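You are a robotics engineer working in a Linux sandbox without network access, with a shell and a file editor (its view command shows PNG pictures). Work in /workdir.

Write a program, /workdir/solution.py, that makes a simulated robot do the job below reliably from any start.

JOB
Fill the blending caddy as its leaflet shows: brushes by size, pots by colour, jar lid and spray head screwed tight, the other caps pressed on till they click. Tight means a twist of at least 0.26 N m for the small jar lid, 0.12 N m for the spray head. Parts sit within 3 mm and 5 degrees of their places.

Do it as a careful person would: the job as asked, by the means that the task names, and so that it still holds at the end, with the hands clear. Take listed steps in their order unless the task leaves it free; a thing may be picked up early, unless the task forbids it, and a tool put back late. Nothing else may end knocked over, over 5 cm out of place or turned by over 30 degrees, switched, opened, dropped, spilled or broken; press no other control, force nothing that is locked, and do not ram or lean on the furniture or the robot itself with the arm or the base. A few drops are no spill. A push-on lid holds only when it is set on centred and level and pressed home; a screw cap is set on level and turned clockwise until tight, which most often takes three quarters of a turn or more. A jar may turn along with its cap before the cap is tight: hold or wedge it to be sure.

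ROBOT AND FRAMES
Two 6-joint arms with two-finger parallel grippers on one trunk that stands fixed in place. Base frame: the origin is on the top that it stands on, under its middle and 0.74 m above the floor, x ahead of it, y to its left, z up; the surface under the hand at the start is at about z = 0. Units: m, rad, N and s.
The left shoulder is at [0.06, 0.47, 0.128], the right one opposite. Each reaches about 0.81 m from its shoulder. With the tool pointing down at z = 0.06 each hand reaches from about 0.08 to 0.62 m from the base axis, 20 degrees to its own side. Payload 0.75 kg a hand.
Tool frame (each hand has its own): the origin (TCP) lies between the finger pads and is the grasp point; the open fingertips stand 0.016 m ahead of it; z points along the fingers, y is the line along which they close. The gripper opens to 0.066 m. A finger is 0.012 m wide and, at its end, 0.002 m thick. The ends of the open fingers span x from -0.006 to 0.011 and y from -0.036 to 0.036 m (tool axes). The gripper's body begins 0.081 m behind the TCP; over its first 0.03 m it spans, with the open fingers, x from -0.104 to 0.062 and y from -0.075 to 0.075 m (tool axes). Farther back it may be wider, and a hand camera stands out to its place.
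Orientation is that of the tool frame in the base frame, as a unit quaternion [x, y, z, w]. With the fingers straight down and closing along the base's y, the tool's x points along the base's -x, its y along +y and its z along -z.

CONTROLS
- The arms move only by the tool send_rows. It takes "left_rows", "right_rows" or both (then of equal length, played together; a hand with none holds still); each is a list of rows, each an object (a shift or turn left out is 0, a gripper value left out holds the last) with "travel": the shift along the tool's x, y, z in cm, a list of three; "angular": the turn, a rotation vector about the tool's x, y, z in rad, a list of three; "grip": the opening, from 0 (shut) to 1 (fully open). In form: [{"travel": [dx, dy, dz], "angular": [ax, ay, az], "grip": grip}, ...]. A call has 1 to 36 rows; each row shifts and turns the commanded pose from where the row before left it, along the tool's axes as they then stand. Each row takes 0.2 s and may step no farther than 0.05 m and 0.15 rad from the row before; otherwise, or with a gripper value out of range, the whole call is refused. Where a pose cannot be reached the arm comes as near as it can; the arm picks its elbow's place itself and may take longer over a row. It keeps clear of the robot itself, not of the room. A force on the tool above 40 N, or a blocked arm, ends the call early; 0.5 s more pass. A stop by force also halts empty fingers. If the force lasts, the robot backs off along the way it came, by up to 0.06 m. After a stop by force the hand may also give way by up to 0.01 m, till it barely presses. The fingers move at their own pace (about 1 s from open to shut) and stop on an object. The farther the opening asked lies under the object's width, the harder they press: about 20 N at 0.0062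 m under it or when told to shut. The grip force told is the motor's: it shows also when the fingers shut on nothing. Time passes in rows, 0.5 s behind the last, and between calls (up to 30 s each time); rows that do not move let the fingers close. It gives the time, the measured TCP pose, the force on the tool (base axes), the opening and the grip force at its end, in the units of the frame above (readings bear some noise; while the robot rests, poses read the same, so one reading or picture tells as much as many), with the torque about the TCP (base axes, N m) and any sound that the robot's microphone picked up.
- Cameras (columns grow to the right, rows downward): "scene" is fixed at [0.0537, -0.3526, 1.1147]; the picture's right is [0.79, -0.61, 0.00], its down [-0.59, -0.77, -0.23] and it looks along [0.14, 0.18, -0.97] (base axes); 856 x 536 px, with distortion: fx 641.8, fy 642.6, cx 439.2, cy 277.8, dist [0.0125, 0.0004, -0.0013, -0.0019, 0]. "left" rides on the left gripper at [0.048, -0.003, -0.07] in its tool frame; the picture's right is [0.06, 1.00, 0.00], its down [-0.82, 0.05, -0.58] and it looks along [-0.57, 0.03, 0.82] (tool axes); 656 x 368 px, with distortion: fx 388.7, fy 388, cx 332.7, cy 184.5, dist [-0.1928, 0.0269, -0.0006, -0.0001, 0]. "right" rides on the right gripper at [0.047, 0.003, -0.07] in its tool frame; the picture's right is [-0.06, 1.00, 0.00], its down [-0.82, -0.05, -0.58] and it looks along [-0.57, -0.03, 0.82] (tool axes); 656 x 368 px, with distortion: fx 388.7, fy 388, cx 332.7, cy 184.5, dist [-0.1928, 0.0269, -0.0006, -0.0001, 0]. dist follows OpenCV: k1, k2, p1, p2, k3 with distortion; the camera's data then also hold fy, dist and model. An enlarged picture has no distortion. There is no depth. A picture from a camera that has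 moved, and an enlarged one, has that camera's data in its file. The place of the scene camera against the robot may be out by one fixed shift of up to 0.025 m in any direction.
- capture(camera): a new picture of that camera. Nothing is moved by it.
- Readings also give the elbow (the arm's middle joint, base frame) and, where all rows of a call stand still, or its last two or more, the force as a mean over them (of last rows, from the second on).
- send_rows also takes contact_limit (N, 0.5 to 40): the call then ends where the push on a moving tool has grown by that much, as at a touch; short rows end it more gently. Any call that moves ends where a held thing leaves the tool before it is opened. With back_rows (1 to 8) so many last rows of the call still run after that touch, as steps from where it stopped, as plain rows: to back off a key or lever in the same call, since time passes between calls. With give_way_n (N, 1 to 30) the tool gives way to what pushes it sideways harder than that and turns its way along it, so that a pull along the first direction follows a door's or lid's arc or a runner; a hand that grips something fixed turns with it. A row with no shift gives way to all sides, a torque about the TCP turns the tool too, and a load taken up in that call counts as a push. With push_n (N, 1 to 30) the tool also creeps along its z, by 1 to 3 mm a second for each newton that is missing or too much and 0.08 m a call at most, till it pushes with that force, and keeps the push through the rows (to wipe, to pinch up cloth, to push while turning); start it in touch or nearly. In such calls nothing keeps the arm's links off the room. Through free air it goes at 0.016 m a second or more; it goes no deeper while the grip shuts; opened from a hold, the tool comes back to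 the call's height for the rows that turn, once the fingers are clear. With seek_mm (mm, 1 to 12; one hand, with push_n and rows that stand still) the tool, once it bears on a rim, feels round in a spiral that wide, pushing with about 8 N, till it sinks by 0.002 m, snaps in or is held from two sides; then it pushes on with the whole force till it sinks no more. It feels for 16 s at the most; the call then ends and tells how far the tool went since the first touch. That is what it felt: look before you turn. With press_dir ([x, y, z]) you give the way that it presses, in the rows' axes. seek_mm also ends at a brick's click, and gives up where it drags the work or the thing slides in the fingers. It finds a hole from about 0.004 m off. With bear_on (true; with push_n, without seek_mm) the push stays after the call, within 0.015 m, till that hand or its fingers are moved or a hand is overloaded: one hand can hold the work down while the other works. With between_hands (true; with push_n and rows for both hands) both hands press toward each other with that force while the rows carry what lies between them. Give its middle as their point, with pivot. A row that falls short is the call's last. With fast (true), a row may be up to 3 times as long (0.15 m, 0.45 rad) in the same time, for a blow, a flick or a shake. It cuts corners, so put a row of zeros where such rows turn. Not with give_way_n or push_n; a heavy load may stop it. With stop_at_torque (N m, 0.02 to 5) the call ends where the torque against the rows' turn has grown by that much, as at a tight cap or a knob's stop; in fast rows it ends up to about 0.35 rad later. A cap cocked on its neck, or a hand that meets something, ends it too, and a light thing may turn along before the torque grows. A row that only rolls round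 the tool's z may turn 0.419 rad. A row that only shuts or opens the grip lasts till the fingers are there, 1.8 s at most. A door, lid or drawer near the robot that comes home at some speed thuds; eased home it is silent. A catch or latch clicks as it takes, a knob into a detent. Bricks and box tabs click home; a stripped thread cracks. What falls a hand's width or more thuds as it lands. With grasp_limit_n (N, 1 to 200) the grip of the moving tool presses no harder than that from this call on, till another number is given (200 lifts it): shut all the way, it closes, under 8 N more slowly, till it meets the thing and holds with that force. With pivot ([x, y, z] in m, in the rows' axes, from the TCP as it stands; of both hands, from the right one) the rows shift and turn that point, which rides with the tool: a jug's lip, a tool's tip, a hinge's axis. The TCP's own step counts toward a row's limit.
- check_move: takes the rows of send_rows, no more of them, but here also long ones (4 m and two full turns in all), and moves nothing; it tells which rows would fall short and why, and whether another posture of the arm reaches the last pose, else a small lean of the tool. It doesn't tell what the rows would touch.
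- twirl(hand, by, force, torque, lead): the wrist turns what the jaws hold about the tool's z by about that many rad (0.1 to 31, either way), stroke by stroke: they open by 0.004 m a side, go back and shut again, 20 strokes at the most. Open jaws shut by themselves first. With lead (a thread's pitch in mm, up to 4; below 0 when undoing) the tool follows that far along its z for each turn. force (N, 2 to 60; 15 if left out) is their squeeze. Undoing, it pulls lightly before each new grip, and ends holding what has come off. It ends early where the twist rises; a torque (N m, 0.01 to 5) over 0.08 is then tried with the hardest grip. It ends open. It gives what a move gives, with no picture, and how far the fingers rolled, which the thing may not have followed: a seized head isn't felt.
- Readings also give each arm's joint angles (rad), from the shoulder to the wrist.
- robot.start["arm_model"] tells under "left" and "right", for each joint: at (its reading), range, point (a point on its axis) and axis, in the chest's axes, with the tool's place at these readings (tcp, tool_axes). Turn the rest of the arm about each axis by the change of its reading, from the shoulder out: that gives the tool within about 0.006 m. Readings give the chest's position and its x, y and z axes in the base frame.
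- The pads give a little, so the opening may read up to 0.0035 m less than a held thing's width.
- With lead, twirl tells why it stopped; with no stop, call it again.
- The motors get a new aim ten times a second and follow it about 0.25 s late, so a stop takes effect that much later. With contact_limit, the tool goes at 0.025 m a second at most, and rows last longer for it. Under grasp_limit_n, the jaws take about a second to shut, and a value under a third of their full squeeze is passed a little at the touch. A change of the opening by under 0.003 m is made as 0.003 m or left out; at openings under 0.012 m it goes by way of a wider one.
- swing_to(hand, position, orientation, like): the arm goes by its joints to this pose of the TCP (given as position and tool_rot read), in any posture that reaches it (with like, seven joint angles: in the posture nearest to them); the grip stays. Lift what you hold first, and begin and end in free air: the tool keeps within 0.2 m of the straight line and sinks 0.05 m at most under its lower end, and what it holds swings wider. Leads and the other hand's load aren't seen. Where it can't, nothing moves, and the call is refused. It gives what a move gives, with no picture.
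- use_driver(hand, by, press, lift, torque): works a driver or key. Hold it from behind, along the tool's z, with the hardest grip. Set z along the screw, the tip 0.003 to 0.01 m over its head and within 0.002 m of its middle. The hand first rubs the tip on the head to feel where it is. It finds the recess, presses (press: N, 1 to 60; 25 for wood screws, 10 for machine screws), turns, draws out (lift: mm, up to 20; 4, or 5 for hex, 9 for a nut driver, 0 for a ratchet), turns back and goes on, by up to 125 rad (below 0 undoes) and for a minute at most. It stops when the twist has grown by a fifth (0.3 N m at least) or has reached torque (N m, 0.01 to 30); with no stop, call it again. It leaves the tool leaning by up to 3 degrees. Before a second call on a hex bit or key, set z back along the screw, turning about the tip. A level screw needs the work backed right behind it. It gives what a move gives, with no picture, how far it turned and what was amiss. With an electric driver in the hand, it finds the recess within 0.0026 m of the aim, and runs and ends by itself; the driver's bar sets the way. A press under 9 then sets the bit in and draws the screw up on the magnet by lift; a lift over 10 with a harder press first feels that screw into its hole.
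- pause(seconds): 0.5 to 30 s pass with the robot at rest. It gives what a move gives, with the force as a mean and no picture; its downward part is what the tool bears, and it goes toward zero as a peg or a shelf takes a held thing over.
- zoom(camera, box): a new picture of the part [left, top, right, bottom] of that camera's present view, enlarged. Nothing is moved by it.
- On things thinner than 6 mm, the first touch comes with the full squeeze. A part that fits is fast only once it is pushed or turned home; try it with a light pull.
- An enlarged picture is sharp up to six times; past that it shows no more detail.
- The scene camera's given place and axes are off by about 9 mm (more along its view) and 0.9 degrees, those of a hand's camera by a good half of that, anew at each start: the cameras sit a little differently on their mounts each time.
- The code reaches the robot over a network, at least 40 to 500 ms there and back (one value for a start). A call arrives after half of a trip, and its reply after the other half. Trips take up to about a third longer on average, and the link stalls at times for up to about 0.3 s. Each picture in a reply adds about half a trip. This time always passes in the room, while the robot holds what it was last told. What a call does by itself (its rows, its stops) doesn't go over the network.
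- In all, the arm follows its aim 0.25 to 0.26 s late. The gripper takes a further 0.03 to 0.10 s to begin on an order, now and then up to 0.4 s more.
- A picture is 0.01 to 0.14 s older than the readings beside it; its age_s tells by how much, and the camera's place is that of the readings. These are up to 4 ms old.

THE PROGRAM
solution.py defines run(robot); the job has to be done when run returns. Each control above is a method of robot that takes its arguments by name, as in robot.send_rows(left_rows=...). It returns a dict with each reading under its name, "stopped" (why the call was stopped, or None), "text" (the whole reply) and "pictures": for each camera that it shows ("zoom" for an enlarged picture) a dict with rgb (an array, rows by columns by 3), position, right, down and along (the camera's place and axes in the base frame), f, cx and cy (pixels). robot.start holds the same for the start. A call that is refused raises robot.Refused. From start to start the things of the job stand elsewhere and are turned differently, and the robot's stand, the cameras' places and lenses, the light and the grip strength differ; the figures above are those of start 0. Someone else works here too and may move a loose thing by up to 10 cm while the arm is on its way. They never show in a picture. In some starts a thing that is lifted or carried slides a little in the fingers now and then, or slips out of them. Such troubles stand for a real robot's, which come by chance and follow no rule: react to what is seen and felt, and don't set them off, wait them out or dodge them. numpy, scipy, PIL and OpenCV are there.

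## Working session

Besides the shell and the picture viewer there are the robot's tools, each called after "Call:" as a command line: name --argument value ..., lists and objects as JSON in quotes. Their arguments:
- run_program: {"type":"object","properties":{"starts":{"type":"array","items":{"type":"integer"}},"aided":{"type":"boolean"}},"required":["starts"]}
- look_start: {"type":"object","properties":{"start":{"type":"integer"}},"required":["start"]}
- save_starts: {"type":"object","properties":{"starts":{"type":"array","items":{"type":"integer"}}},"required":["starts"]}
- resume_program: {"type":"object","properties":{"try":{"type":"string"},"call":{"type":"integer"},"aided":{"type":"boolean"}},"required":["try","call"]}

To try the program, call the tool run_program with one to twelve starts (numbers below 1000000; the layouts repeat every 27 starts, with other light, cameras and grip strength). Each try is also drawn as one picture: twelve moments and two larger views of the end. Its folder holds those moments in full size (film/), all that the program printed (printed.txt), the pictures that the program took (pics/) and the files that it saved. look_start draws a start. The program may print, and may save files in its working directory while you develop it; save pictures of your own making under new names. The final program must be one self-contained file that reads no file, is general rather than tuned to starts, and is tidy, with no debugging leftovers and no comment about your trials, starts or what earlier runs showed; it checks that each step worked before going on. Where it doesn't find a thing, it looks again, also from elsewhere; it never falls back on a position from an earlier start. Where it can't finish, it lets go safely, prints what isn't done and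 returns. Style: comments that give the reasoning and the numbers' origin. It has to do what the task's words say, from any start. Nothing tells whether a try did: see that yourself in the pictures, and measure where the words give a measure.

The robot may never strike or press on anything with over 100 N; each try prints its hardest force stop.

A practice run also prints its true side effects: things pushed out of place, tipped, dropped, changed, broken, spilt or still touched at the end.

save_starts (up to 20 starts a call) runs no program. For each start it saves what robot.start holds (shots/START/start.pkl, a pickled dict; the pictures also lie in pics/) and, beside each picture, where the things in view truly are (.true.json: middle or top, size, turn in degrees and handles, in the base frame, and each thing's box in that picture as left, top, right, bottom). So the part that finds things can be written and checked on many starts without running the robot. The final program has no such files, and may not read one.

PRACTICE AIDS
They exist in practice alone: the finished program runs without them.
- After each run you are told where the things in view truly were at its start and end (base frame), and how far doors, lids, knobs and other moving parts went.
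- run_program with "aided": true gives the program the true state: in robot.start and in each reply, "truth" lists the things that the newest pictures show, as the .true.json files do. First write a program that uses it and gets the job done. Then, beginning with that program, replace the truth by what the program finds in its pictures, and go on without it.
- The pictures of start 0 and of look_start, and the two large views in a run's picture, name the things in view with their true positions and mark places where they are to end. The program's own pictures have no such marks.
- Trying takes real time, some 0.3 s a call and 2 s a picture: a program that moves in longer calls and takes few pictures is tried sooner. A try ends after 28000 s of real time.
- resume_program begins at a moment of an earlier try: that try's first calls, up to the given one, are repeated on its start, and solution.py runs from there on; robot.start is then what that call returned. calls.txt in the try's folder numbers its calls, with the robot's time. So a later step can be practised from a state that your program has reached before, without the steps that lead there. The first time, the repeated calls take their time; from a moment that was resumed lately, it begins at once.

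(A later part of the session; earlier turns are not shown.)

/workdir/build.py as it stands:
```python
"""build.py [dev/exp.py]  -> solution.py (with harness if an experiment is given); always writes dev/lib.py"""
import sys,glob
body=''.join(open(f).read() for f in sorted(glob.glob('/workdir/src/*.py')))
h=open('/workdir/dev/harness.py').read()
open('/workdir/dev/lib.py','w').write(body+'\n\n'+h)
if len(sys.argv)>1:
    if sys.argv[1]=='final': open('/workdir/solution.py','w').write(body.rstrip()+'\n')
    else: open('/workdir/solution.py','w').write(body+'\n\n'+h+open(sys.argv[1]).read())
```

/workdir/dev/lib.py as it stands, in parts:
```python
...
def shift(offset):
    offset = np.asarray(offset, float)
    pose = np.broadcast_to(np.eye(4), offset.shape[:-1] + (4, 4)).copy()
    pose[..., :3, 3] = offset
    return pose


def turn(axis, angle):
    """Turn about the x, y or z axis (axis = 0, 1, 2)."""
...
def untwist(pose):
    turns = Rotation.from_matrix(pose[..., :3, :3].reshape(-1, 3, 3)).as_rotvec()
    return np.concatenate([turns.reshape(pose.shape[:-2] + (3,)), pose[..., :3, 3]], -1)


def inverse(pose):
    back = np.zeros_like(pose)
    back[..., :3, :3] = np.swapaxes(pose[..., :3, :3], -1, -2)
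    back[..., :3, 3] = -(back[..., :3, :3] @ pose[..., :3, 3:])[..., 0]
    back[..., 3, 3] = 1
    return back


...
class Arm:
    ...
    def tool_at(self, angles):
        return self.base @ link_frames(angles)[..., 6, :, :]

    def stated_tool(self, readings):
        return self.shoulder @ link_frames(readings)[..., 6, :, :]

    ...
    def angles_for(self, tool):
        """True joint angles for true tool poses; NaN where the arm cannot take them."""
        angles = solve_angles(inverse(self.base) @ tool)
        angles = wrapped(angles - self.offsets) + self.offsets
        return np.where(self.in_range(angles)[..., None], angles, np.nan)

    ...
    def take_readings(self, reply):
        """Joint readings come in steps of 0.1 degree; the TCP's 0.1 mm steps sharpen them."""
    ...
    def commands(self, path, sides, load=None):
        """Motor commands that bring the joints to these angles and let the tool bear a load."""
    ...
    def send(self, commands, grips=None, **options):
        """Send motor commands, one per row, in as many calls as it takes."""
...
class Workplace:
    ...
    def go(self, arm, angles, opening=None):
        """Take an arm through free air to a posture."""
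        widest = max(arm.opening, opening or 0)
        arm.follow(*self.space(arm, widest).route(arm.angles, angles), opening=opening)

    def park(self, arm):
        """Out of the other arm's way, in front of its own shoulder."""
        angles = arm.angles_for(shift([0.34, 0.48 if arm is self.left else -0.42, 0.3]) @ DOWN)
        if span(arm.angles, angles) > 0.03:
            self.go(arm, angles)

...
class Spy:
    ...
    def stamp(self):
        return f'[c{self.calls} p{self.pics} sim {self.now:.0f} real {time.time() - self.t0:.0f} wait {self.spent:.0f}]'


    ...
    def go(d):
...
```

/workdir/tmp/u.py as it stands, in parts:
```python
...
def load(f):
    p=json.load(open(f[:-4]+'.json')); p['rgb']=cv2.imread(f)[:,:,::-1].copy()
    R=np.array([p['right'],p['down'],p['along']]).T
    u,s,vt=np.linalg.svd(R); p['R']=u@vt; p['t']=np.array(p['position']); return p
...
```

Call:
run_program --starts '[12]'

```text
start 12: the program ran to its end; ended at 89 s after 70 calls; force stops 0; side effects: none; picture: runs/012_start12/film.png
truly, at the start (base frame, m): blending caddy middle [0.201, -0.116, 0.045], turned 92.0 degrees; white paint pot middle [0.217, 0.076, 0.022], turned -94.0 degrees; teal paint pot middle [-0.043, 0.077, 0.022], turned -7.0 degrees; blue paint pot middle [0.154, 0.121, 0.022], turned -113.0 degrees; purple paint pot middle [0.216, 0.145, 0.022], turned -90.0 degrees; small mist bottle middle [0.516, 0.181, 0.037], turned -59.0 degrees; small retarder jar middle [0.339, 0.25, 0.031], turned 164.0 degrees; rinse cup middle [0.445, 0.051, 0.033], turned 28.0 degrees; brush bridge middle [0.295, -0.305, 0.005], turned 0.0 degrees; white blending brush middle [0.295, -0.473, 0.018], turned 98.0 degrees; green blending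 brush middle [0.282, -0.371, 0.019], turned 98.0 degrees; blue blending brush middle [0.313, -0.579, 0.02], turned 98.0 degrees; red blending brush middle [0.294, -0.423, 0.021], turned 98.0 degrees; black blending brush middle [0.311, -0.526, 0.021], turned 98.0 degrees; white pot lid middle [0.247, 0.229, 0.006], turned -94.0 degrees; teal pot lid middle [0.288, 0.085, 0.006], turned -89.0 degrees
truly, at the end (base frame, m): blending caddy middle [0.201, -0.116, 0.045], turned 92.0 degrees; white paint pot middle [0.217, 0.076, 0.022], turned -94.0 degrees; teal paint pot middle [-0.043, 0.077, 0.022], turned -7.0 degrees; blue paint pot middle [0.154, 0.121, 0.022], turned -113.0 degrees; purple paint pot middle [0.216, 0.145, 0.022], turned -90.0 degrees; small mist bottle middle [0.516, 0.181, 0.037], turned -59.0 degrees; small retarder jar middle [0.339, 0.25, 0.031], turned 164.0 degrees; rinse cup middle [0.445, 0.051, 0.033], turned 28.0 degrees; brush bridge middle [0.295, -0.305, 0.005], turned 0.0 degrees; white blending brush middle [0.295, -0.473, 0.018], turned 98.0 degrees; green blending brush middle [0.282, -0.371, 0.019], turned 98.0 degrees; blue blending brush middle [0.313, -0.579, 0.02], turned 98.0 degrees; red blending brush middle [0.294, -0.423, 0.021], turned 98.0 degrees; black blending brush middle [0.311, -0.526, 0.021], turned 98.0 degrees; white pot lid middle [0.247, 0.229, 0.006], turned -94.0 degrees; teal pot lid middle [0.288, 0.085, 0.006], turned -89.0 degrees
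[c70 p0 sim 88 real 37 wait 37]
```

```bash
cd /workdir; python3 - <<'E'
import pickle,numpy as np,glob
np.set_printoptions(precision=1,suppress=True,linewidth=180)
log=pickle.load(open(sorted(glob.glob('runs/*/log.pkl'))[-1],'rb'))
for d,q,f,m,t in log: print('%5.1f'%d[0],' '.join('%6.1f'%v for v in q),'|',' '.join('%5.1f'%v for v in f),' '.join('%5.2f'%v for v in m),t)
E
```

```text
  0.0    0.6   10.6    8.8   -2.2    3.1    5.1 |  -0.1   0.0   0.1  0.00 -0.02  0.05 10.6
  1.5    0.7   10.2    9.1   -2.3    2.2    5.1 |   2.6   2.1   1.9 -0.08  0.07  0.06 11.7
  3.0    1.4    9.6   10.1   -2.9    5.2    6.1 |   0.9  -0.9   0.9  0.08  0.00  0.11 12.8
  4.5    3.7    9.8   11.1    2.4    8.7    3.1 |  -1.3   0.1   0.0  0.04 -0.10 -0.07 13.9
  6.0    3.5   10.4   10.7    4.2   10.2    1.1 |  -0.4  -0.1   2.8 -0.06 -0.02  0.02 15.0
  7.5    3.0   10.9   11.3    7.9    9.1    1.1 |   0.9  -0.1   3.0  0.05 -0.15  0.07 16.1
  9.0    3.3   11.0   11.7    8.1    9.3    1.1 |   0.7  -0.4   2.7 -0.06 -0.07  0.11 17.2
 10.5    5.8   11.8   17.2   11.3    8.2    3.1 |   2.3   0.7   3.7 -0.11 -0.04  0.05 18.3
 12.0    7.0   16.2   17.4   11.4   14.6    5.1 |  -0.1  -1.7   1.1  0.02 -0.02  0.10 19.4
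 13.5    9.3   16.4   21.1   11.7   11.9   10.1 |   2.3   0.7   3.5 -0.08  0.12  0.05 20.5
 15.0   10.4   17.1   21.9   16.1   11.8   10.1 |   0.6   0.5   3.8 -0.05 -0.08  0.04 21.6
 16.5   12.8   22.4   22.2   16.3   18.8   12.1 |  -0.3  -2.7   2.0  0.08 -0.02  0.09 22.7
 18.0   13.7   22.5   23.6   16.2   18.4   15.1 |   1.5   0.8   3.2 -0.10  0.11  0.08 23.8
 19.5   15.0   22.9   25.6   20.9   18.2   17.1 |   0.2   0.0   3.2 -0.03 -0.07  0.09 24.8
 21.0   16.2   23.8   27.8   20.6   18.5   17.1 |   1.8   0.2   4.1 -0.16  0.04  0.09 26.0
 22.5   20.9   26.4   29.4   20.4   26.0   22.1 |   0.4  -1.4   1.6  0.06 -0.01  0.12 27.1
 24.0   21.1   27.3   29.0   20.4   27.2   22.1 |   2.0   0.6   3.1 -0.06  0.08  0.07 28.2
 25.5   21.5   27.4   30.3   25.6   27.2   24.1 |   1.0   0.4   2.7 -0.04 -0.09  0.06 29.3
 24.0   22.0   29.2   31.0   25.9   30.8   24.1 |  -1.0  -2.4   0.5  0.04 -0.10  0.01 30.3
 22.5   21.7   30.0   31.1   25.8   25.5   24.1 |   1.9   1.7   2.6 -0.09  0.10  0.00 31.4
 21.0   21.9   30.1   31.3   25.9   25.5   24.1 |  -2.0  -0.7  -0.8  0.04 -0.06 -0.07 32.5
 19.5   21.4   30.1   31.6   23.6   16.7   17.1 |   0.3   1.5  -0.6  0.08  0.06 -0.10 33.7
 18.0   21.7   30.1   31.1   18.8   18.4   17.1 |   0.0   0.9  -0.4 -0.06  0.12 -0.05 34.8
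 16.5   21.5   30.1   30.5   18.7   20.0   17.1 |  -2.0  -2.2  -2.8  0.10 -0.01 -0.12 35.9
 15.0   21.2   29.9   30.1   16.5   19.8   17.1 |  -2.5  -2.4  -3.2  0.09  0.03 -0.03 37.0
 13.5   17.6   30.1   29.7   16.2   16.9   13.1 |  -0.4  -0.3  -3.5 -0.09 -0.04 -0.11 38.1
 12.0   15.5   28.9   29.3   13.2    8.2   12.1 |   1.1   3.4  -1.3 -0.04  0.10 -0.06 39.2
 10.5   14.2   28.9   28.7   13.5    9.8   12.1 |   0.0   1.4  -4.4  0.10  0.01 -0.09 40.3
  9.0   12.5   28.1   22.7   13.2   14.9    8.1 |  -2.0  -0.5  -3.9  0.09 -0.04 -0.04 41.3
  7.5   12.7   27.0   22.7    9.3    8.4    8.1 |   0.5   3.7  -2.9 -0.06  0.14 -0.07 42.4
  6.0   11.3   26.6   22.2    9.6    8.3    8.1 |  -0.1   2.2  -4.7  0.14 -0.03 -0.11 43.5
  4.5    9.0   27.0   20.3    8.4    6.6    6.1 |  -0.8   2.3  -3.3 -0.03  0.14 -0.10 44.5
  3.0    8.0   22.4   20.1    4.9    6.7    3.1 |  -0.3   1.7  -4.2  0.03  0.16 -0.08 45.5
  1.5    5.6   21.9   16.6    4.2    4.7    1.1 |  -1.3   0.8  -4.4  0.10 -0.01 -0.07 46.6
  0.0    5.3   17.4   16.1    2.2    1.4    1.1 |  -0.6   2.1  -2.1 -0.04  0.12 -0.09 47.7
 -1.5    4.2   16.3   14.4    2.5    2.9    1.1 |  -2.1  -1.2  -4.8  0.16  0.03 -0.09 48.8
 -3.0    1.0   13.8   13.8    1.0   -3.9   -1.9 |   2.0   2.8  -1.8 -0.01  0.15 -0.09 49.8
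 -4.5   -0.4   13.5   13.0    1.2   -2.3   -3.9 |  -0.9   0.9  -5.5  0.10  0.00 -0.09 50.9
 -6.0   -0.7   12.8   11.5   -0.4   -4.3   -3.9 |  -0.8   2.2  -4.6 -0.01  0.13 -0.10 52.0
 -7.5   -4.2   12.2   10.3   -2.2   -4.0   -7.9 |   0.0   1.0  -3.9  0.03  0.08 -0.09 53.0
 -9.0   -5.0   10.8    8.6   -2.6   -6.0   -7.9 |  -0.3   0.1  -5.1  0.14  0.02 -0.07 54.2
-10.5   -7.2    7.8    8.2   -2.7   -6.8   -8.9 |  -0.9   1.5  -3.9 -0.01  0.14 -0.13 55.2
-12.0   -7.7    8.3    3.6   -4.4   -7.8  -10.9 |  -0.4   1.8  -2.1 -0.01  0.16 -0.09 56.4
-13.5  -11.8    5.5    2.9   -5.5  -11.4  -12.9 |   1.2   1.9  -3.7  0.03  0.06 -0.05 57.5
-15.0  -12.1    3.7    2.4  -12.7  -13.8  -12.9 |   0.4   2.7  -2.9 -0.03  0.13 -0.02 58.6
-16.5  -11.1    3.4    0.4  -14.1  -13.1  -12.9 |  -1.8   0.0  -4.4  0.12 -0.05 -0.04 59.7
-18.0  -13.0    2.2   -2.0  -15.1  -14.6  -14.9 |   0.2   1.2  -2.7  0.01  0.12 -0.09 60.8
-19.5  -13.2   -1.4   -2.2  -16.2  -20.6  -14.9 |   1.2   2.4  -1.2 -0.04  0.16 -0.08 61.9
  0.0   -5.8    3.3    5.3   -1.0   -3.0   -8.9 |   1.2  -0.1   3.0 -0.03 -0.13  0.13 63.4
 30.0   28.4   32.9   37.8   27.6   30.8   29.1 |   0.6  -1.2   1.1  0.04 -0.10  0.05 64.9
  0.0    7.4   18.8   20.0   -2.4    3.0    6.1 |  -0.3   1.8  -3.7 -0.03  0.15 -0.14 66.4
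-30.0  -26.8  -13.9   -5.5  -28.0  -31.8  -22.9 |  -0.6   1.2  -4.7  0.00  0.15 -0.11 67.8
  0.0   -4.3    2.4    5.6   -2.2   -0.4   -5.9 |   0.4  -0.7   2.8  0.02 -0.13  0.06 69.3
 20.0   16.8   21.6   23.2   14.7   19.6   15.1 |   1.7   0.1   2.9 -0.01 -0.11  0.10 70.8
  0.0    3.6   19.9   16.9    2.2    6.4    3.1 |  -0.4   1.0  -4.4 -0.01  0.13 -0.13 72.2
 22.0   17.9   26.0   25.8   20.3   21.8   13.1 |   0.8  -0.1   3.0  0.03 -0.12  0.14 73.7
  0.0    6.8   15.6   21.9    1.3    0.6    8.1 |  -0.7   0.7  -3.9 -0.04  0.16 -0.13 75.2
 25.0   21.5   26.9   32.0   27.6   26.8   17.1 |  -0.4  -0.7   0.9 -0.01 -0.10  0.05 76.7
  0.0    5.0   19.4   16.3    0.9    6.3    8.1 |  -0.3   0.5  -4.9 -0.04  0.15 -0.10 78.1
 28.0   25.0   34.0   29.7   25.5   28.9   22.1 |  -0.3  -0.3   2.8  0.03 -0.15  0.09 79.6
  0.0    5.4   20.0   20.1    1.1   -0.5    5.1 |  -0.7   0.5  -3.2 -0.03  0.12 -0.02 81.1
-10.0   -4.7    9.2    9.2   -5.4  -11.9   -3.9 |   0.8   2.3  -3.4 -0.06  0.12 -0.11 82.6
  0.0   -4.6    8.6    8.5   -2.3   -0.1   -3.9 |   1.8   1.3   1.5  0.02 -0.15  0.08 84.1
-14.0   -8.9    5.7    3.7  -12.0  -10.9  -14.9 |  -1.1   0.3  -4.1  0.11  0.03 -0.10 85.6
  0.0   -2.6    6.2    3.1   -5.4    2.4   -0.9 |   1.3   0.6   4.7 -0.10 -0.03  0.11 87.1
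-18.0  -11.9    1.1   -0.3  -18.6  -16.4  -15.9 |   1.8   3.0  -3.7 -0.01  0.13 -0.08 88.5
```

```bash
cd /workdir
cat > dev/e2.py <<'E'
def run(robot):
    robot = Spy(robot); w = Workplace(robot); a = w.right; log = []
    T = shift([.3, -.3, .2]) @ turn(2, .5) @ turn(1, np.pi - .3)
    w.go(a, a.angles_for(T))
    c0 = a.commands(a.goal, 0 * a.sides); P = a.stated_tool(c0)
    def rec(tag, r):
        a.take_readings(r); d = untwist(inverse(P) @ a.stated_tool(a.readings))
        print(tag, ((a.readings - c0) * 1e3).round(1), (d * 1e3).round(1), a.force, a.moment)
    for i in range(5): rec('zero ', robot.send_rows(right_rows=[{}]))
    for i in range(3): rec('pause', robot.pause(seconds=.5))
    for i in range(6): rec('tiny ', robot.send_rows(right_rows=[{'travel': [0, 0, 1e-4]}]))
    for i in range(6): rec('.2mm ', robot.send_rows(right_rows=[{'travel': [0, 0, 0.02 * (-1) ** i]}]))
    for i in range(6): rec('1mm+0', robot.send_rows(right_rows=[{'travel': [0, 0, 0.1]}, {'travel': [0, 0, -0.1]}, {}, {}]))
    for i in range(6): rec('swing', robot.swing_to(hand='right', position=P[:3, 3].tolist(), orientation=Rotation.from_matrix(P[:3, :3]).as_quat().tolist()))
    for i in range(4): rec('grip ', robot.send_rows(right_rows=[{'grip': .8 + .1 * (i % 2)}]))
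    print(robot.last['text'])
E
python3 build.py dev/e2.py
```

```text
(no output)
```

Call:
run_program --starts '[12]'

```text
start 12: the program ran to its end; ended at 48 s after 38 calls; force stops 0; side effects: none; picture: runs/013_start12/film.png
truly, at the start (base frame, m): blending caddy middle [0.201, -0.116, 0.045], turned 92.0 degrees; white paint pot middle [0.217, 0.076, 0.022], turned -94.0 degrees; teal paint pot middle [-0.043, 0.077, 0.022], turned -7.0 degrees; blue paint pot middle [0.154, 0.121, 0.022], turned -113.0 degrees; purple paint pot middle [0.216, 0.145, 0.022], turned -90.0 degrees; small mist bottle middle [0.516, 0.181, 0.037], turned -59.0 degrees; small retarder jar middle [0.339, 0.25, 0.031], turned 164.0 degrees; rinse cup middle [0.445, 0.051, 0.033], turned 28.0 degrees; brush bridge middle [0.295, -0.305, 0.005], turned 0.0 degrees; white blending brush middle [0.295, -0.473, 0.018], turned 98.0 degrees; green blending brush middle [0.282, -0.371, 0.019], turned 98.0 degrees; blue blending brush middle [0.313, -0.579, 0.02], turned 98.0 degrees; red blending brush middle [0.294, -0.423, 0.021], turned 98.0 degrees; black blending brush middle [0.311, -0.526, 0.021], turned 98.0 degrees; white pot lid middle [0.247, 0.229, 0.006], turned -94.0 degrees; teal pot lid middle [0.288, 0.085, 0.006], turned -89.0 degrees
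truly, at the end (base frame, m): blending caddy middle [0.201, -0.116, 0.045], turned 92.0 degrees; white paint pot middle [0.217, 0.076, 0.022], turned -94.0 degrees; teal paint pot middle [-0.043, 0.077, 0.022], turned -7.0 degrees; blue paint pot middle [0.154, 0.121, 0.022], turned -113.0 degrees; purple paint pot middle [0.216, 0.145, 0.022], turned -90.0 degrees; small mist bottle middle [0.516, 0.181, 0.037], turned -59.0 degrees; small retarder jar middle [0.339, 0.25, 0.031], turned 164.0 degrees; rinse cup middle [0.445, 0.051, 0.033], turned 28.0 degrees; brush bridge middle [0.295, -0.305, 0.005], turned 0.0 degrees; white blending brush middle [0.295, -0.473, 0.018], turned 98.0 degrees; green blending brush middle [0.282, -0.371, 0.019], turned 98.0 degrees; blue blending brush middle [0.313, -0.579, 0.02], turned 98.0 degrees; red blending brush middle [0.294, -0.423, 0.021], turned 98.0 degrees; black blending brush middle [0.311, -0.526, 0.021], turned 98.0 degrees; white pot lid middle [0.247, 0.229, 0.006], turned -94.0 degrees; teal pot lid middle [0.288, 0.085, 0.006], turned -89.0 degrees
2.4 -0.4  4.7] [0.7 0.  1.6] [-0.04  0.13  0.01]
1mm+0 [ 1.   7.9  8.5 -3.  -1.7  0.5] [ 4.4 14.1 -2.5  2.5 -0.4  4.7] [1.1 0.7 1. ] [-0.07  0.05  0.03]
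1mm+0 [ 0.8  8.   8.7 -3.1 -1.6  0.5] [ 4.6 14.4 -2.4  2.6 -0.5  4.8] [0.3 0.5 0. ] [ 0.    0.06 -0.01]
1mm+0 [ 0.8  8.   8.7 -3.1 -1.6  0.5] [ 4.6 14.4 -2.4  2.6 -0.5  4.8] [ 1.1 -0.1 -1. ] [ 0.05 -0.04 -0.02]
1mm+0 [ 1.   8.1  8.6 -3.  -1.8  0.5] [ 4.4 14.3 -2.5  2.6 -0.4  4.8] [-0.7  0.3 -0.3] [ 0.07 -0.03 -0.01]
1mm+0 [ 0.9  8.3  8.5 -3.1 -1.9  0.5] [ 4.5 14.2 -2.4  2.5 -0.4  4.8] [ 0.3  0.1 -1.1] [ 0.08 -0.08  0.03]
swing [ 1.   8.1  8.6 -3.  -1.8  0.5] [ 4.4 14.3 -2.5  2.6 -0.4  4.8] [2.6 1.3 1.8] [-0.03  0.08  0.01]
swing [ 0.8  8.2  8.8 -3.1 -1.7  0.5] [ 4.7 14.7 -2.4  2.6 -0.5  4.9] [2.6 0.1 1.8] [-0.05  0.05  0.01]
swing [ 1.   7.5  9.4 -3.1 -2.2  0.5] [ 4.5 14.2 -2.5  2.7 -0.4  4.8] [2.3 2.  1.1] [-0.04  0.12  0.01]
swing [ 1.   7.8  9.5 -3.1 -2.2  0.5] [ 4.5 14.5 -2.5  2.8 -0.4  4.9] [2.9 0.8 2.2] [-0.07  0.06  0.02]
swing [ 1.1  7.8  9.8 -3.  -2.1  0.5] [ 4.4 14.9 -2.6  2.9 -0.4  5. ] [2.5 1.5 1.6] [-0.03  0.07  0.06]
swing [ 0.9  7.6  9.9 -3.1 -2.   0.5] [ 4.6 14.9 -2.5  2.9 -0.5  5. ] [2.8 1.3 1.4] [-0.03  0.04  0.03]
grip  [ 1.4  7.3  9.8 -0.8  5.1  0.5] [ 3.5 21.9 -1.9  4.3 -0.2  4.8] [-1.6 -0.7 -1.5] [ 0.02 -0.15 -0.05]
grip  [ 1.4  7.6  9.5 -0.8  4.8  0.5] [ 3.4 21.7 -2.   4.2 -0.1  4.9] [-1.7 -0.9  0.5] [-0.03  0.05 -0.02]
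grip  [ 1.3  7.6  9.3 -0.9  4.7  0.5] [ 3.5 21.2 -1.9  4.1 -0.2  4.8] [-2.8 -0.6 -0.3] [-0.02  0.06 -0.09]
grip  [ 1.3  7.4  9.2 -0.9  4.7  0.5] [ 3.5 21.  -1.9  4.1 -0.2  4.7] [-1.6 -0.5 -0.5] [ 0.01  0.05 -0.07]
time: 47.9
left_position: [0.3944, 0.4712, 0.2018]
left_tool_rot: [0.001, 1.0, 0.001, -0.011]
left_ft_force: [-0.1, 0.0, 0.3]
left_mean force: [-0.3, 0.31, -0.37]
left_moment: [-0.02, -0.06, -0.03]
left_gripper_width: 0.066
left_finger_force: 0.0
left_joint angles: [-0.003, -0.065, 0.0, 1.735, -0.002, 1.494, -0.005]
left_elbow: [0.0999, 0.47, 0.431]
right_position: [0.2996, -0.3, 0.2001]
right_tool_rot: [-0.244, 0.958, 0.037, 0.143]
right_ft_force: [-1.6, -0.5, -0.5]
right_mean force: [-1.45, -0.64, -0.64]
right_moment: [0.01, 0.05, -0.07]
right_gripper_width: 0.059
right_finger_force: 0.1
right_joint angles: [0.646, -0.4, 0.0, 2.093, -0.047, 1.157, 0.159]
right_elbow: [0.0109, -0.507, 0.4278]
right joints allow a turn about the tool's z of: [2.793, -3.142]
chest position: [0.0001, 0.0, 0.1279]
chest axes: [[1.0, 0.0, 0.0], [0.0, 1.0, 0.0], [0.0, 0.0, 1.0]]
```

```bash
cd /workdir; head -36 runs/013*/printed.txt | tr -s ' '
```

```text
zero [ 1. 8.6 7.6 -3.1 -1.6 0.5] [ 4.5 14.1 -2.4 2.3 -0.4 4.7] [ 0.1 -1. -1.1] [ 0.06 -0.06 0.02]
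zero [ 1. 8.6 7.6 -3.1 -1.6 0.5] [ 4.5 14.1 -2.4 2.3 -0.4 4.7] [ 0.8 0. -0.6] [ 0.08 -0.05 0.04]
zero [ 1. 8.6 7.6 -3.1 -1.6 0.5] [ 4.5 14.1 -2.4 2.3 -0.4 4.7] [-0.2 0.5 -0.6] [ 0.05 -0.06 0.02]
zero [ 0.8 8.5 7.7 -3.2 -1.4 0.5] [ 4.7 14.2 -2.3 2.3 -0.5 4.7] [ 1.1 0.8 -0.8] [ 0.09 -0.05 0.01]
zero [ 0.8 8.5 7.7 -3.2 -1.4 0.5] [ 4.7 14.2 -2.3 2.3 -0.5 4.7] [ 0.7 0. -0.9] [ 0.07 -0.01 0.02]
pause [ 0.8 8.5 7.7 -3.2 -1.4 0.5] [ 4.7 14.2 -2.3 2.3 -0.5 4.7] [ 0.6 0.4 -0.6] [ 0.06 -0.05 0.01]
pause [ 0.9 8.3 7.8 -3.1 -1.2 0.5] [ 4.6 14.3 -2.4 2.4 -0.4 4.6] [ 0.2 -0.5 0.5] [ 0.05 -0.05 -0.01]
pause [ 0.9 9. 7.1 -3.1 -0.1 0.5] [ 4.8 15.4 -2.4 2.4 -0.4 4.6] [ 1.1 -0.5 0.2] [ 0.03 -0.04 -0.01]
tiny [ 0.9 9. 7.1 -3.1 -0.1 0.5] [ 4.8 15.4 -2.4 2.4 -0.4 4.6] [-0.6 -0.5 0.2] [ 0.04 -0.01 -0.04]
tiny [ 0.9 9. 7.1 -3.1 -0.1 0.5] [ 4.8 15.4 -2.4 2.4 -0.4 4.6] [-0.1 0.3 -0.6] [ 0.07 -0.04 0.01]
tiny [ 0.9 9. 7.1 -3.1 -0.1 0.5] [ 4.8 15.4 -2.4 2.4 -0.4 4.6] [ 0.3 -0.3 0. ] [0.04 0. 0.02]
tiny [ 0.9 9. 7.1 -3.1 -0.1 0.5] [ 4.8 15.4 -2.4 2.4 -0.4 4.6] [-0.1 0.3 -0.7] [ 0.04 -0.02 0.02]
tiny [ 0.9 9. 7.1 -3.1 -0.1 0.5] [ 4.8 15.4 -2.4 2.4 -0.4 4.6] [ 0.6 -0.1 -0.6] [ 0.05 -0.06 0.02]
tiny [ 0.9 8.7 7. -3.1 -0. 0.5] [ 4.7 15.1 -2.4 2.4 -0.4 4.5] [ 0.9 0.6 -0.4] [ 0.06 -0.07 -0.04]
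.2mm [ 0.9 8.7 7. -3.1 -0. 0.5] [ 4.7 15.1 -2.4 2.4 -0.4 4.5] [-0.3 0. -0.4] [ 0.02 -0.02 0.01]
.2mm [ 0.9 8.7 7. -3.1 -0. 0.5] [ 4.7 15.1 -2.4 2.4 -0.4 4.5] [0.4 0.4 0.2] [ 0.05 -0.05 0. ]
.2mm [ 0.9 8.7 7. -3.1 -0. 0.5] [ 4.7 15.1 -2.4 2.4 -0.4 4.5] [ 1.1 1. -0.1] [ 0.05 -0.03 0.02]
.2mm [ 0.9 8.7 7. -3.1 -0. 0.5] [ 4.7 15.1 -2.4 2.4 -0.4 4.5] [ 0.8 -0.5 0. ] [ 0.03 -0.03 0. ]
.2mm [ 0.9 8.7 7. -3.1 -0. 0.5] [ 4.7 15.1 -2.4 2.4 -0.4 4.5] [0.9 0. 1.1] [-0.08 0.1 0.01]
.2mm [ 0.9 7.9 8.2 -3.1 -1.9 0.5] [ 4.5 13.7 -2.4 2.4 -0.4 4.6] [0.7 0.4 1.3] [-0.03 0.11 -0.01]
1mm+0 [ 0.9 8.1 8.4 -3.1 -1.9 0.5] [ 4.5 13.9 -2.4 2.4 -0.4 4.7] [0.7 0. 1.6] [-0.04 0.13 0.01]
1mm+0 [ 1. 7.9 8.5 -3. -1.7 0.5] [ 4.4 14.1 -2.5 2.5 -0.4 4.7] [1.1 0.7 1. ] [-0.07 0.05 0.03]
1mm+0 [ 0.8 8. 8.7 -3.1 -1.6 0.5] [ 4.6 14.4 -2.4 2.6 -0.5 4.8] [0.3 0.5 0. ] [ 0. 0.06 -0.01]
1mm+0 [ 0.8 8. 8.7 -3.1 -1.6 0.5] [ 4.6 14.4 -2.4 2.6 -0.5 4.8] [ 1.1 -0.1 -1. ] [ 0.05 -0.04 -0.02]
1mm+0 [ 1. 8.1 8.6 -3. -1.8 0.5] [ 4.4 14.3 -2.5 2.6 -0.4 4.8] [-0.7 0.3 -0.3] [ 0.07 -0.03 -0.01]
1mm+0 [ 0.9 8.3 8.5 -3.1 -1.9 0.5] [ 4.5 14.2 -2.4 2.5 -0.4 4.8] [ 0.3 0.1 -1.1] [ 0.08 -0.08 0.03]
swing [ 1. 8.1 8.6 -3. -1.8 0.5] [ 4.4 14.3 -2.5 2.6 -0.4 4.8] [2.6 1.3 1.8] [-0.03 0.08 0.01]
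swing [ 0.8 8.2 8.8 -3.1 -1.7 0.5] [ 4.7 14.7 -2.4 2.6 -0.5 4.9] [2.6 0.1 1.8] [-0.05 0.05 0.01]
swing [ 1. 7.5 9.4 -3.1 -2.2 0.5] [ 4.5 14.2 -2.5 2.7 -0.4 4.8] [2.3 2. 1.1] [-0.04 0.12 0.01]
swing [ 1. 7.8 9.5 -3.1 -2.2 0.5] [ 4.5 14.5 -2.5 2.8 -0.4 4.9] [2.9 0.8 2.2] [-0.07 0.06 0.02]
swing [ 1.1 7.8 9.8 -3. -2.1 0.5] [ 4.4 14.9 -2.6 2.9 -0.4 5. ] [2.5 1.5 1.6] [-0.03 0.07 0.06]
swing [ 0.9 7.6 9.9 -3.1 -2. 0.5] [ 4.6 14.9 -2.5 2.9 -0.5 5. ] [2.8 1.3 1.4] [-0.03 0.04 0.03]
grip [ 1.4 7.3 9.8 -0.8 5.1 0.5] [ 3.5 21.9 -1.9 4.3 -0.2 4.8] [-1.6 -0.7 -1.5] [ 0.02 -0.15 -0.05]
grip [ 1.4 7.6 9.5 -0.8 4.8 0.5] [ 3.4 21.7 -2. 4.2 -0.1 4.9] [-1.7 -0.9 0.5] [-0.03 0.05 -0.02]
grip [ 1.3 7.6 9.3 -0.9 4.7 0.5] [ 3.5 21.2 -1.9 4.1 -0.2 4.8] [-2.8 -0.6 -0.3] [-0.02 0.06 -0.09]
grip [ 1.3 7.4 9.2 -0.9 4.7 0.5] [ 3.5 21. -1.9 4.1 -0.2 4.7] [-1.6 -0.5 -0.5] [ 0.01 0.05 -0.07]
```

```bash
cd /workdir
cat > dev/e2.py <<'E'
def run(robot):
    robot = Spy(robot); w = Workplace(robot); a = w.right; out = open('log.txt', 'w')
    T = shift([.3, -.3, .12]) @ turn(2, .5) @ turn(1, np.pi - .3)
    w.go(a, a.angles_for(T))
    c0 = a.commands(a.goal, 0 * a.sides); P = a.stated_tool(c0)
    def rec(tag, r):
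        a.take_readings(r); d = untwist(inverse(P) @ a.stated_tool(a.readings))
        print(tag, ((a.readings - c0) * 1e3).round(1), (d * 1e3).round(1), r.get('right_mean force'), a.moment, file=out)
    for i in range(14): rec('z.25', robot.send_rows(right_rows=[{'travel': [0, 0, 0.025]}, {}, {}]))
    rec('back', robot.send_rows(right_rows=[{'travel': [0, 0, -0.35]}, {}, {}]))
    for i in range(6):
        rec('AB  ', robot.send_rows(right_rows=[{'travel': [0, 0, -2]}, {}, {}, {'travel': [0, 0, 2]}, {}, {}]))
    for i in range(6):
        rec('slow', robot.send_rows(right_rows=[{'travel': [0, 0, -2]}, {}, {}, {'travel': [0, 0, 1.5]}, {'travel': [0, 0, .3]}, {'travel': [0, 0, .1]}, {'travel': [0, 0, .05]}, {'travel': [0, 0, .05]}, {}, {}]))
    for i in range(6):
        robot.send_rows(right_rows=[{'travel': [0, 0, -2]}])
        rec('swng', robot.swing_to(hand='right', position=P[:3, 3].tolist(), orientation=Rotation.from_matrix(P[:3, :3]).as_quat().tolist()))
    for i in range(16): rec('x.5 ', robot.send_rows(right_rows=[{'travel': [0.05, 0, 0]}, {}, {}]))
    print(robot.stamp())
E
python3 build.py dev/e2.py
```

```text
(no output)
```

Call:
run_program --starts '[12]'

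```text
start 12: the program ran to its end; ended at 93 s after 57 calls; force stops 0; side effects: none; picture: runs/014_start12/film.png
truly, at the start (base frame, m): blending caddy middle [0.201, -0.116, 0.045], turned 92.0 degrees; white paint pot middle [0.217, 0.076, 0.022], turned -94.0 degrees; teal paint pot middle [-0.043, 0.077, 0.022], turned -7.0 degrees; blue paint pot middle [0.154, 0.121, 0.022], turned -113.0 degrees; purple paint pot middle [0.216, 0.145, 0.022], turned -90.0 degrees; small mist bottle middle [0.516, 0.181, 0.037], turned -59.0 degrees; small retarder jar middle [0.339, 0.25, 0.031], turned 164.0 degrees; rinse cup middle [0.445, 0.051, 0.033], turned 28.0 degrees; brush bridge middle [0.295, -0.305, 0.005], turned 0.0 degrees; white blending brush middle [0.295, -0.473, 0.018], turned 98.0 degrees; green blending brush middle [0.282, -0.371, 0.019], turned 98.0 degrees; blue blending brush middle [0.313, -0.579, 0.02], turned 98.0 degrees; red blending brush middle [0.294, -0.423, 0.021], turned 98.0 degrees; black blending brush middle [0.311, -0.526, 0.021], turned 98.0 degrees; white pot lid middle [0.247, 0.229, 0.006], turned -94.0 degrees; teal pot lid middle [0.288, 0.085, 0.006], turned -89.0 degrees
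truly, at the end (base frame, m): blending caddy middle [0.201, -0.116, 0.045], turned 92.0 degrees; white paint pot middle [0.217, 0.076, 0.022], turned -94.0 degrees; teal paint pot middle [-0.043, 0.077, 0.022], turned -7.0 degrees; blue paint pot middle [0.154, 0.121, 0.022], turned -113.0 degrees; purple paint pot middle [0.216, 0.145, 0.022], turned -90.0 degrees; small mist bottle middle [0.516, 0.181, 0.037], turned -59.0 degrees; small retarder jar middle [0.339, 0.25, 0.031], turned 164.0 degrees; rinse cup middle [0.445, 0.051, 0.033], turned 28.0 degrees; brush bridge middle [0.295, -0.305, 0.005], turned 0.0 degrees; white blending brush middle [0.295, -0.473, 0.018], turned 98.0 degrees; green blending brush middle [0.282, -0.371, 0.019], turned 98.0 degrees; blue blending brush middle [0.313, -0.579, 0.02], turned 98.0 degrees; red blending brush middle [0.294, -0.423, 0.021], turned 98.0 degrees; black blending brush middle [0.311, -0.526, 0.021], turned 98.0 degrees; white pot lid middle [0.247, 0.229, 0.006], turned -94.0 degrees; teal pot lid middle [0.288, 0.085, 0.006], turned -89.0 degrees
[c57 p0 sim 93 real 44 wait 44]
```

```bash
cd /workdir; cat runs/014*/log.txt | tr -s ' '
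```

```text
z.25 [ 8.7 13.3 2.4 -12.8 3.1 17.5] [ 9.7 16.9 0.1 2.8 0.4 4.2] [1.07, 0.89, 1.2] [-0.07 0.1 -0.02]
z.25 [ 8.9 13.4 2.6 -12.7 3.2 17.5] [ 9.6 17.3 0. 2.9 0.4 4.2] [0.95, 0.86, 0.59] [-0.05 0.1 0. ]
z.25 [ 8.7 12.9 3.2 -12.9 2.6 17.5] [ 9.7 16.7 0.1 3. 0.4 4.2] [0.78, 1.57, 0.59] [-0.09 0.07 -0.07]
z.25 [ 8.7 13.1 3.2 -12.9 2.5 17.5] [ 9.7 17. 0.1 3. 0.4 4.3] [0.42, 1.72, 0.44] [-0.03 0.07 -0.08]
z.25 [ 8.4 13. 3.3 -13. 2.7 17.5] [ 9.9 17. 0.2 3. 0.3 4.3] [0.24, 1.38, 0.47] [-0.05 0.1 -0.07]
z.25 [ 8.4 13. 3.3 -13. 2.7 17.5] [ 9.9 17. 0.2 3. 0.3 4.3] [0.46, 2.11, 0.35] [-0.06 0.06 -0.08]
z.25 [ 8.4 13.4 3.3 -13. -0.6 17.5] [ 9.3 14.2 0.2 2.4 0.4 4.4] [0.83, 1.93, 1.61] [-0.06 0.1 -0.06]
z.25 [ 8.2 13. 4.2 -13.1 -1.8 17.5] [ 9.3 13.4 0.4 2.5 0.3 4.5] [0.52, 1.91, 1.48] [-0.08 0.05 -0.11]
z.25 [ 8.1 12.9 4.5 -13.1 -1.6 17.5] [ 9.4 13.9 0.4 2.6 0.3 4.5] [0.53, 2.03, 1.08] [-0.05 0.07 -0.04]
z.25 [ 8.1 12.8 5. -13.2 -2.4 17.5] [ 9.4 13.5 0.3 2.7 0.3 4.6] [-0.12, 1.04, 1.43] [-0.07 0.09 -0.09]
z.25 [ 8.1 12.3 5.2 -13.2 -6.1 17.5] [8.7 9.6 0.4 2. 0.4 4.5] [-0.75, 0.65, 2.37] [-0.09 0.09 -0.07]
z.25 [ 8. 12.3 5.5 -13.2 -5.9 17.5] [ 8.8 10.1 0.4 2.1 0.3 4.6] [-0.56, 0.61, 2.2] [-0.05 0.08 -0.08]
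z.25 [ 7.3 12.4 6.1 -12.5 -6.6 17.5] [ 8.4 10.2 1.5 2.2 0.2 4.8] [-0.42, 0.68, 2.03] [-0.09 0.09 -0.09]
z.25 [ 7.3 12.4 6.4 -12.5 -6.4 17.5] [ 8.6 10.6 1.5 2.4 0.2 4.8] [-0.66, 0.82, 2.34] [-0.05 0.08 -0.1 ]
back [ 7.8 13.2 6.1 -12.3 4.4 17.5] [10.3 21.8 1.2 4.5 -0. 5. ] [1.68, 1.66, -1.51] [ 0.06 -0.03 -0.06]
AB [ 6.9 1.5 -1.5 -6.8 7. 9.5] [ 4.1 6. -1.5 1. 0.8 0. ] [0.55, 0.54, 3.41] [-0.06 0.08 0. ]
AB [ 6.9 1.2 -0.5 -6.7 7.8 9.5] [ 4.3 7.5 -1.5 1.5 0.8 0.2] [0.37, 0.31, 3.29] [-0.03 0.12 -0.02]
AB [ 6.8 1.2 -1.3 -6.8 7.3 9.5] [ 4.2 6.2 -1.4 1.1 0.8 -0. ] [0.18, 1.44, 3.48] [-0.04 0.1 -0.06]
AB [ 6.7 -1.3 0.7 -6.8 8.7 7.5] [ 4.4 7.1 -3.3 1.9 0.6 -0.3] [0.07, 1.32, 3.21] [-0.04 0.11 -0.06]
AB [ 6.7 -1. -1.5 -6.8 9.8 7.5] [ 4.4 6.2 -3.3 1.3 0.7 -0.7] [0.19, 1.0, 3.35] [-0.03 0.11 0.01]
AB [ 7. 1.6 -2.9 -6.7 8.3 7.5] [ 4.1 6. -3.4 0.7 0.9 -0.3] [0.36, 0.71, 3.58] [-0.06 0.1 -0.06]
slow [ 6.8 2.5 -1.9 -6.8 6.3 7.5] [ 4.2 5.9 -3.4 0.8 0.8 0.2] [-0.17, 1.14, 3.81] [-0.05 0.09 -0.07]
slow [ 6.7 2.6 -3.4 -6.9 7.5 7.5] [ 4.2 5.7 -3.3 0.4 0.8 -0.1] [-0.07, 1.02, 3.72] [-0.06 0.08 -0.08]
slow [ 6.5 1.1 -1.7 -6.9 7.1 5.5] [ 4.3 5.5 -5.2 0.9 0.7 -0.2] [-0.32, 1.17, 3.63] [-0.04 0.08 -0.02]
slow [ 6.6 3.1 -1.6 -6.9 6.1 5.5] [ 4.4 6.7 -5.3 0.9 0.8 0.5] [0.37, 0.08, 3.35] [-0.02 0.08 0. ]
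slow [ 6.4 1.4 -2.4 -7. 7.8 5.5] [ 4.4 5.7 -5.1 0.7 0.7 -0.2] [-0.45, 1.09, 3.68] [-0.07 0.07 -0.09]
slow [ 6.3 1.9 -1.9 -7. 7.6 5.5] [ 4.6 6.6 -5.1 1. 0.6 0. ] [0.01, 1.24, 3.62] [-0.08 0.12 -0.06]
swng [ 6.4 1.5 2.4 -7. 3.6 5.5] [ 4.4 6.6 -5.3 1.8 0.6 0.9] None [-0.07 0.09 -0.01]
swng [ 6.6 -0.3 2.9 -6.9 6.1 5.5] [ 4.5 7.7 -5.4 2.4 0.6 0.5] None [-0.04 0.14 -0.05]
swng [ 6.3 0.4 3.2 -6.6 4.4 5.5] [ 4.2 7.1 -4.9 2.2 0.6 0.8] None [-0.02 0.07 -0.07]
swng [ 6.1 0.7 2.2 -5.6 4.8 5.5] [ 3.5 7. -4.1 2. 0.7 0.6] None [-0.12 0.02 -0.05]
swng [ 5.3 0.3 3.9 -4.1 2.9 4.5] [ 2.5 6.4 -3.3 2.2 0.7 0.9] None [-0.05 0.09 -0.05]
swng [ 5.7 -0.3 1.4 -3.8 6.4 4.5] [ 2.3 6.8 -3.5 1.8 0.8 0.2] None [-0.1 0.11 -0.02]
x.5 [ 5.7 2.1 4.1 -3.9 2. 4.5] [ 2.3 7.7 -3.7 2.3 0.8 1.5] [-0.23, 1.02, 3.43] [-0.05 0.11 0. ]
x.5 [ 6. 2.3 6.8 -3.7 2.8 4.5] [ 2.6 11.4 -4. 3.6 0.8 2.1] [1.78, 1.67, 2.56] [-0.07 0.09 -0.03]
x.5 [ 6. 2. 7.9 -3.7 1.7 4.5] [ 2.5 11. -4. 3.7 0.8 2.3] [1.06, 2.37, 2.27] [-0.03 0.09 -0.05]
x.5 [ 5.5 1.6 10.8 -3.9 1.1 4.5] [ 3.1 12.9 -3.8 4.7 0.5 2.8] [3.21, 2.79, 1.88] [-0.05 0.07 0. ]
x.5 [ 5.4 1.4 11.5 -4. 0.7 4.5] [ 3.2 13. -3.8 4.9 0.5 2.9] [2.88, 2.52, 1.5] [-0.04 0.1 0. ]
x.5 [ 5.5 0.5 14.1 -3.9 0.9 4.5] [ 3.4 14.9 -3.9 5.9 0.3 3.2] [4.53, 3.8, 1.13] [-0.01 0.04 0.01]
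x.5 [ 5.6 0.5 14.7 -3.9 1.2 4.5] [ 3.4 15.7 -4. 6.2 0.4 3.4] [4.38, 3.72, 1.02] [-0.07 0.08 -0.02]
x.5 [ 5.1 1.2 18.5 -4.2 -0.3 4.5] [ 4.2 18.7 -3.9 7.4 0. 4.4] [4.97, 4.58, 0.84] [-0.06 0.07 0. ]
x.5 [ 5. 0.8 19.3 -4.2 -0.8 4.5] [ 4.2 18.6 -3.9 7.6 -0. 4.5] [4.83, 4.15, 1.04] [-0.06 0.09 -0.01]
x.5 [ 5. -0.5 21.2 -4.2 -2.1 4.5] [ 4. 18. -3.9 8. -0. 4.5] [6.1, 3.55, 0.91] [-0.05 0.12 0.02]
x.5 [ 5.4 -0.8 21.5 -4. -1.7 4.5] [ 3.9 18.2 -4.1 8.1 0. 4.5] [5.51, 2.99, 0.65] [-0.01 0.11 0.04]
x.5 [ 5.1 -2.9 24.3 -4.2 -2.4 4.5] [ 4. 18.3 -4. 8.9 -0.2 4.6] [5.15, 4.36, 1.16] [-0.09 0.13 -0.02]
x.5 [ 5. -3.8 25.8 -4.2 -3.3 4.5] [ 4.1 18. -4. 9.2 -0.2 4.7] [5.72, 3.83, 1.31] [-0.03 0.14 0.04]
x.5 [ 5.1 -4.6 27. -4.2 -4.2 4.5] [ 3.9 17.5 -4. 9.5 -0.2 4.7] [5.98, 3.17, 0.81] [-0.06 0.13 0.03]
x.5 [ 4.5 -8. 30.5 -4.5 -3.6 7.5] [ 4.4 18.1 -0.6 10.6 -0.6 4.5] [5.64, 3.55, 0.95] [-0.01 0.08 0.02]
x.5 [ 4.3 -9.2 32.2 -4.6 -4.1 7.5] [ 4.5 18.1 -0.6 11. -0.7 4.6] [5.82, 3.75, 0.57] [-0.06 0.09 0. ]
```

```bash
cd /workdir
cat > dev/e2.py <<'E'
def run(robot):
    robot = Spy(robot); w = Workplace(robot); a = w.right; out = open('log.txt', 'w')
    w.park(w.left)
    rng = np.random.default_rng(0)
    def rec(tag, goal):
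        d = untwist(a.tool @ inverse(a.tool_at(goal)))[:3]
        print(tag, ((a.angles - goal) * 1e3).round(1), ((a.tool - a.tool_at(goal))[:3, 3] * 1e3).round(1), (d * 1e3).round(0), file=out)
    for k in range(6):
        T = shift([rng.uniform(.2, .4), rng.uniform(-.3, 0), .09]) @ turn(2, rng.uniform(0, 1.5)) @ turn(1, np.pi - rng.uniform(0, .5))
        w.go(a, a.angles_for(shift(.02 * Z) @ T)); a.trim[:] = 0
        goal = a.angles_for(T); down = a.angles_for(shift(-.003 * Z) @ T) - goal
        sides = np.sign(down); back = -sides * np.maximum(abs(down) * 1.3, .004); fix = 0
        for i in range(4):
            b = a.commands(goal + back, -sides) + fix; c = a.commands(goal, sides) + fix; m = a.commands(goal + back * .6, sides) + fix
            a.send(np.array([b, b, m, c, c] if k % 2 else [b, b, m, (m + c) / 2, c]))
            rec(f'try{i}', goal); fix = fix + (goal - a.angles) * (1 if i == 0 else .7)
        fix = fix - (goal - a.angles) * .7
        a.send(np.array([a.commands(goal + down, sides) + fix])); rec('  down', goal + down)
        a.send(np.array([a.commands(goal + 2 * down, sides) + fix])); rec('  down', goal + 2 * down)
    P = a.tool
    for ax in (0, 2):
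      for i in range(22):
        a.take_readings(robot.send_rows(right_rows=[{'angular': (np.eye(3)[ax] * .0015).tolist()}]))
        print('rot', ax, (untwist(inverse(P) @ a.tool) * 1e3).round(1), file=out)
    print(robot.stamp())
E
python3 build.py dev/e2.py
```

```text
(no output)
```

Call:
run_program --starts '[12]'

```text
start 12: the program ran to its end; ended at 140 s after 90 calls; force stops 0; side effects: none; picture: runs/015_start12/film.png
truly, at the start (base frame, m): blending caddy middle [0.201, -0.116, 0.045], turned 92.0 degrees; white paint pot middle [0.217, 0.076, 0.022], turned -94.0 degrees; teal paint pot middle [-0.043, 0.077, 0.022], turned -7.0 degrees; blue paint pot middle [0.154, 0.121, 0.022], turned -113.0 degrees; purple paint pot middle [0.216, 0.145, 0.022], turned -90.0 degrees; small mist bottle middle [0.516, 0.181, 0.037], turned -59.0 degrees; small retarder jar middle [0.339, 0.25, 0.031], turned 164.0 degrees; rinse cup middle [0.445, 0.051, 0.033], turned 28.0 degrees; brush bridge middle [0.295, -0.305, 0.005], turned 0.0 degrees; white blending brush middle [0.295, -0.473, 0.018], turned 98.0 degrees; green blending brush middle [0.282, -0.371, 0.019], turned 98.0 degrees; blue blending brush middle [0.313, -0.579, 0.02], turned 98.0 degrees; red blending brush middle [0.294, -0.423, 0.021], turned 98.0 degrees; black blending brush middle [0.311, -0.526, 0.021], turned 98.0 degrees; white pot lid middle [0.247, 0.229, 0.006], turned -94.0 degrees; teal pot lid middle [0.288, 0.085, 0.006], turned -89.0 degrees
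truly, at the end (base frame, m): blending caddy middle [0.201, -0.116, 0.045], turned 92.0 degrees; white paint pot middle [0.217, 0.076, 0.022], turned -94.0 degrees; teal paint pot middle [-0.043, 0.077, 0.022], turned -7.0 degrees; blue paint pot middle [0.154, 0.121, 0.022], turned -113.0 degrees; purple paint pot middle [0.216, 0.145, 0.022], turned -90.0 degrees; small mist bottle middle [0.516, 0.181, 0.037], turned -59.0 degrees; small retarder jar middle [0.339, 0.25, 0.031], turned 164.0 degrees; rinse cup middle [0.445, 0.051, 0.033], turned 28.0 degrees; brush bridge middle [0.295, -0.305, 0.005], turned 0.0 degrees; white blending brush middle [0.295, -0.473, 0.018], turned 98.0 degrees; green blending brush middle [0.282, -0.371, 0.019], turned 98.0 degrees; blue blending brush middle [0.313, -0.579, 0.02], turned 98.0 degrees; red blending brush middle [0.294, -0.423, 0.021], turned 98.0 degrees; black blending brush middle [0.311, -0.526, 0.021], turned 98.0 degrees; white pot lid middle [0.247, 0.229, 0.006], turned -94.0 degrees; teal pot lid middle [0.288, 0.085, 0.006], turned -89.0 degrees
[c90 p0 sim 140 real 66 wait 65]
```

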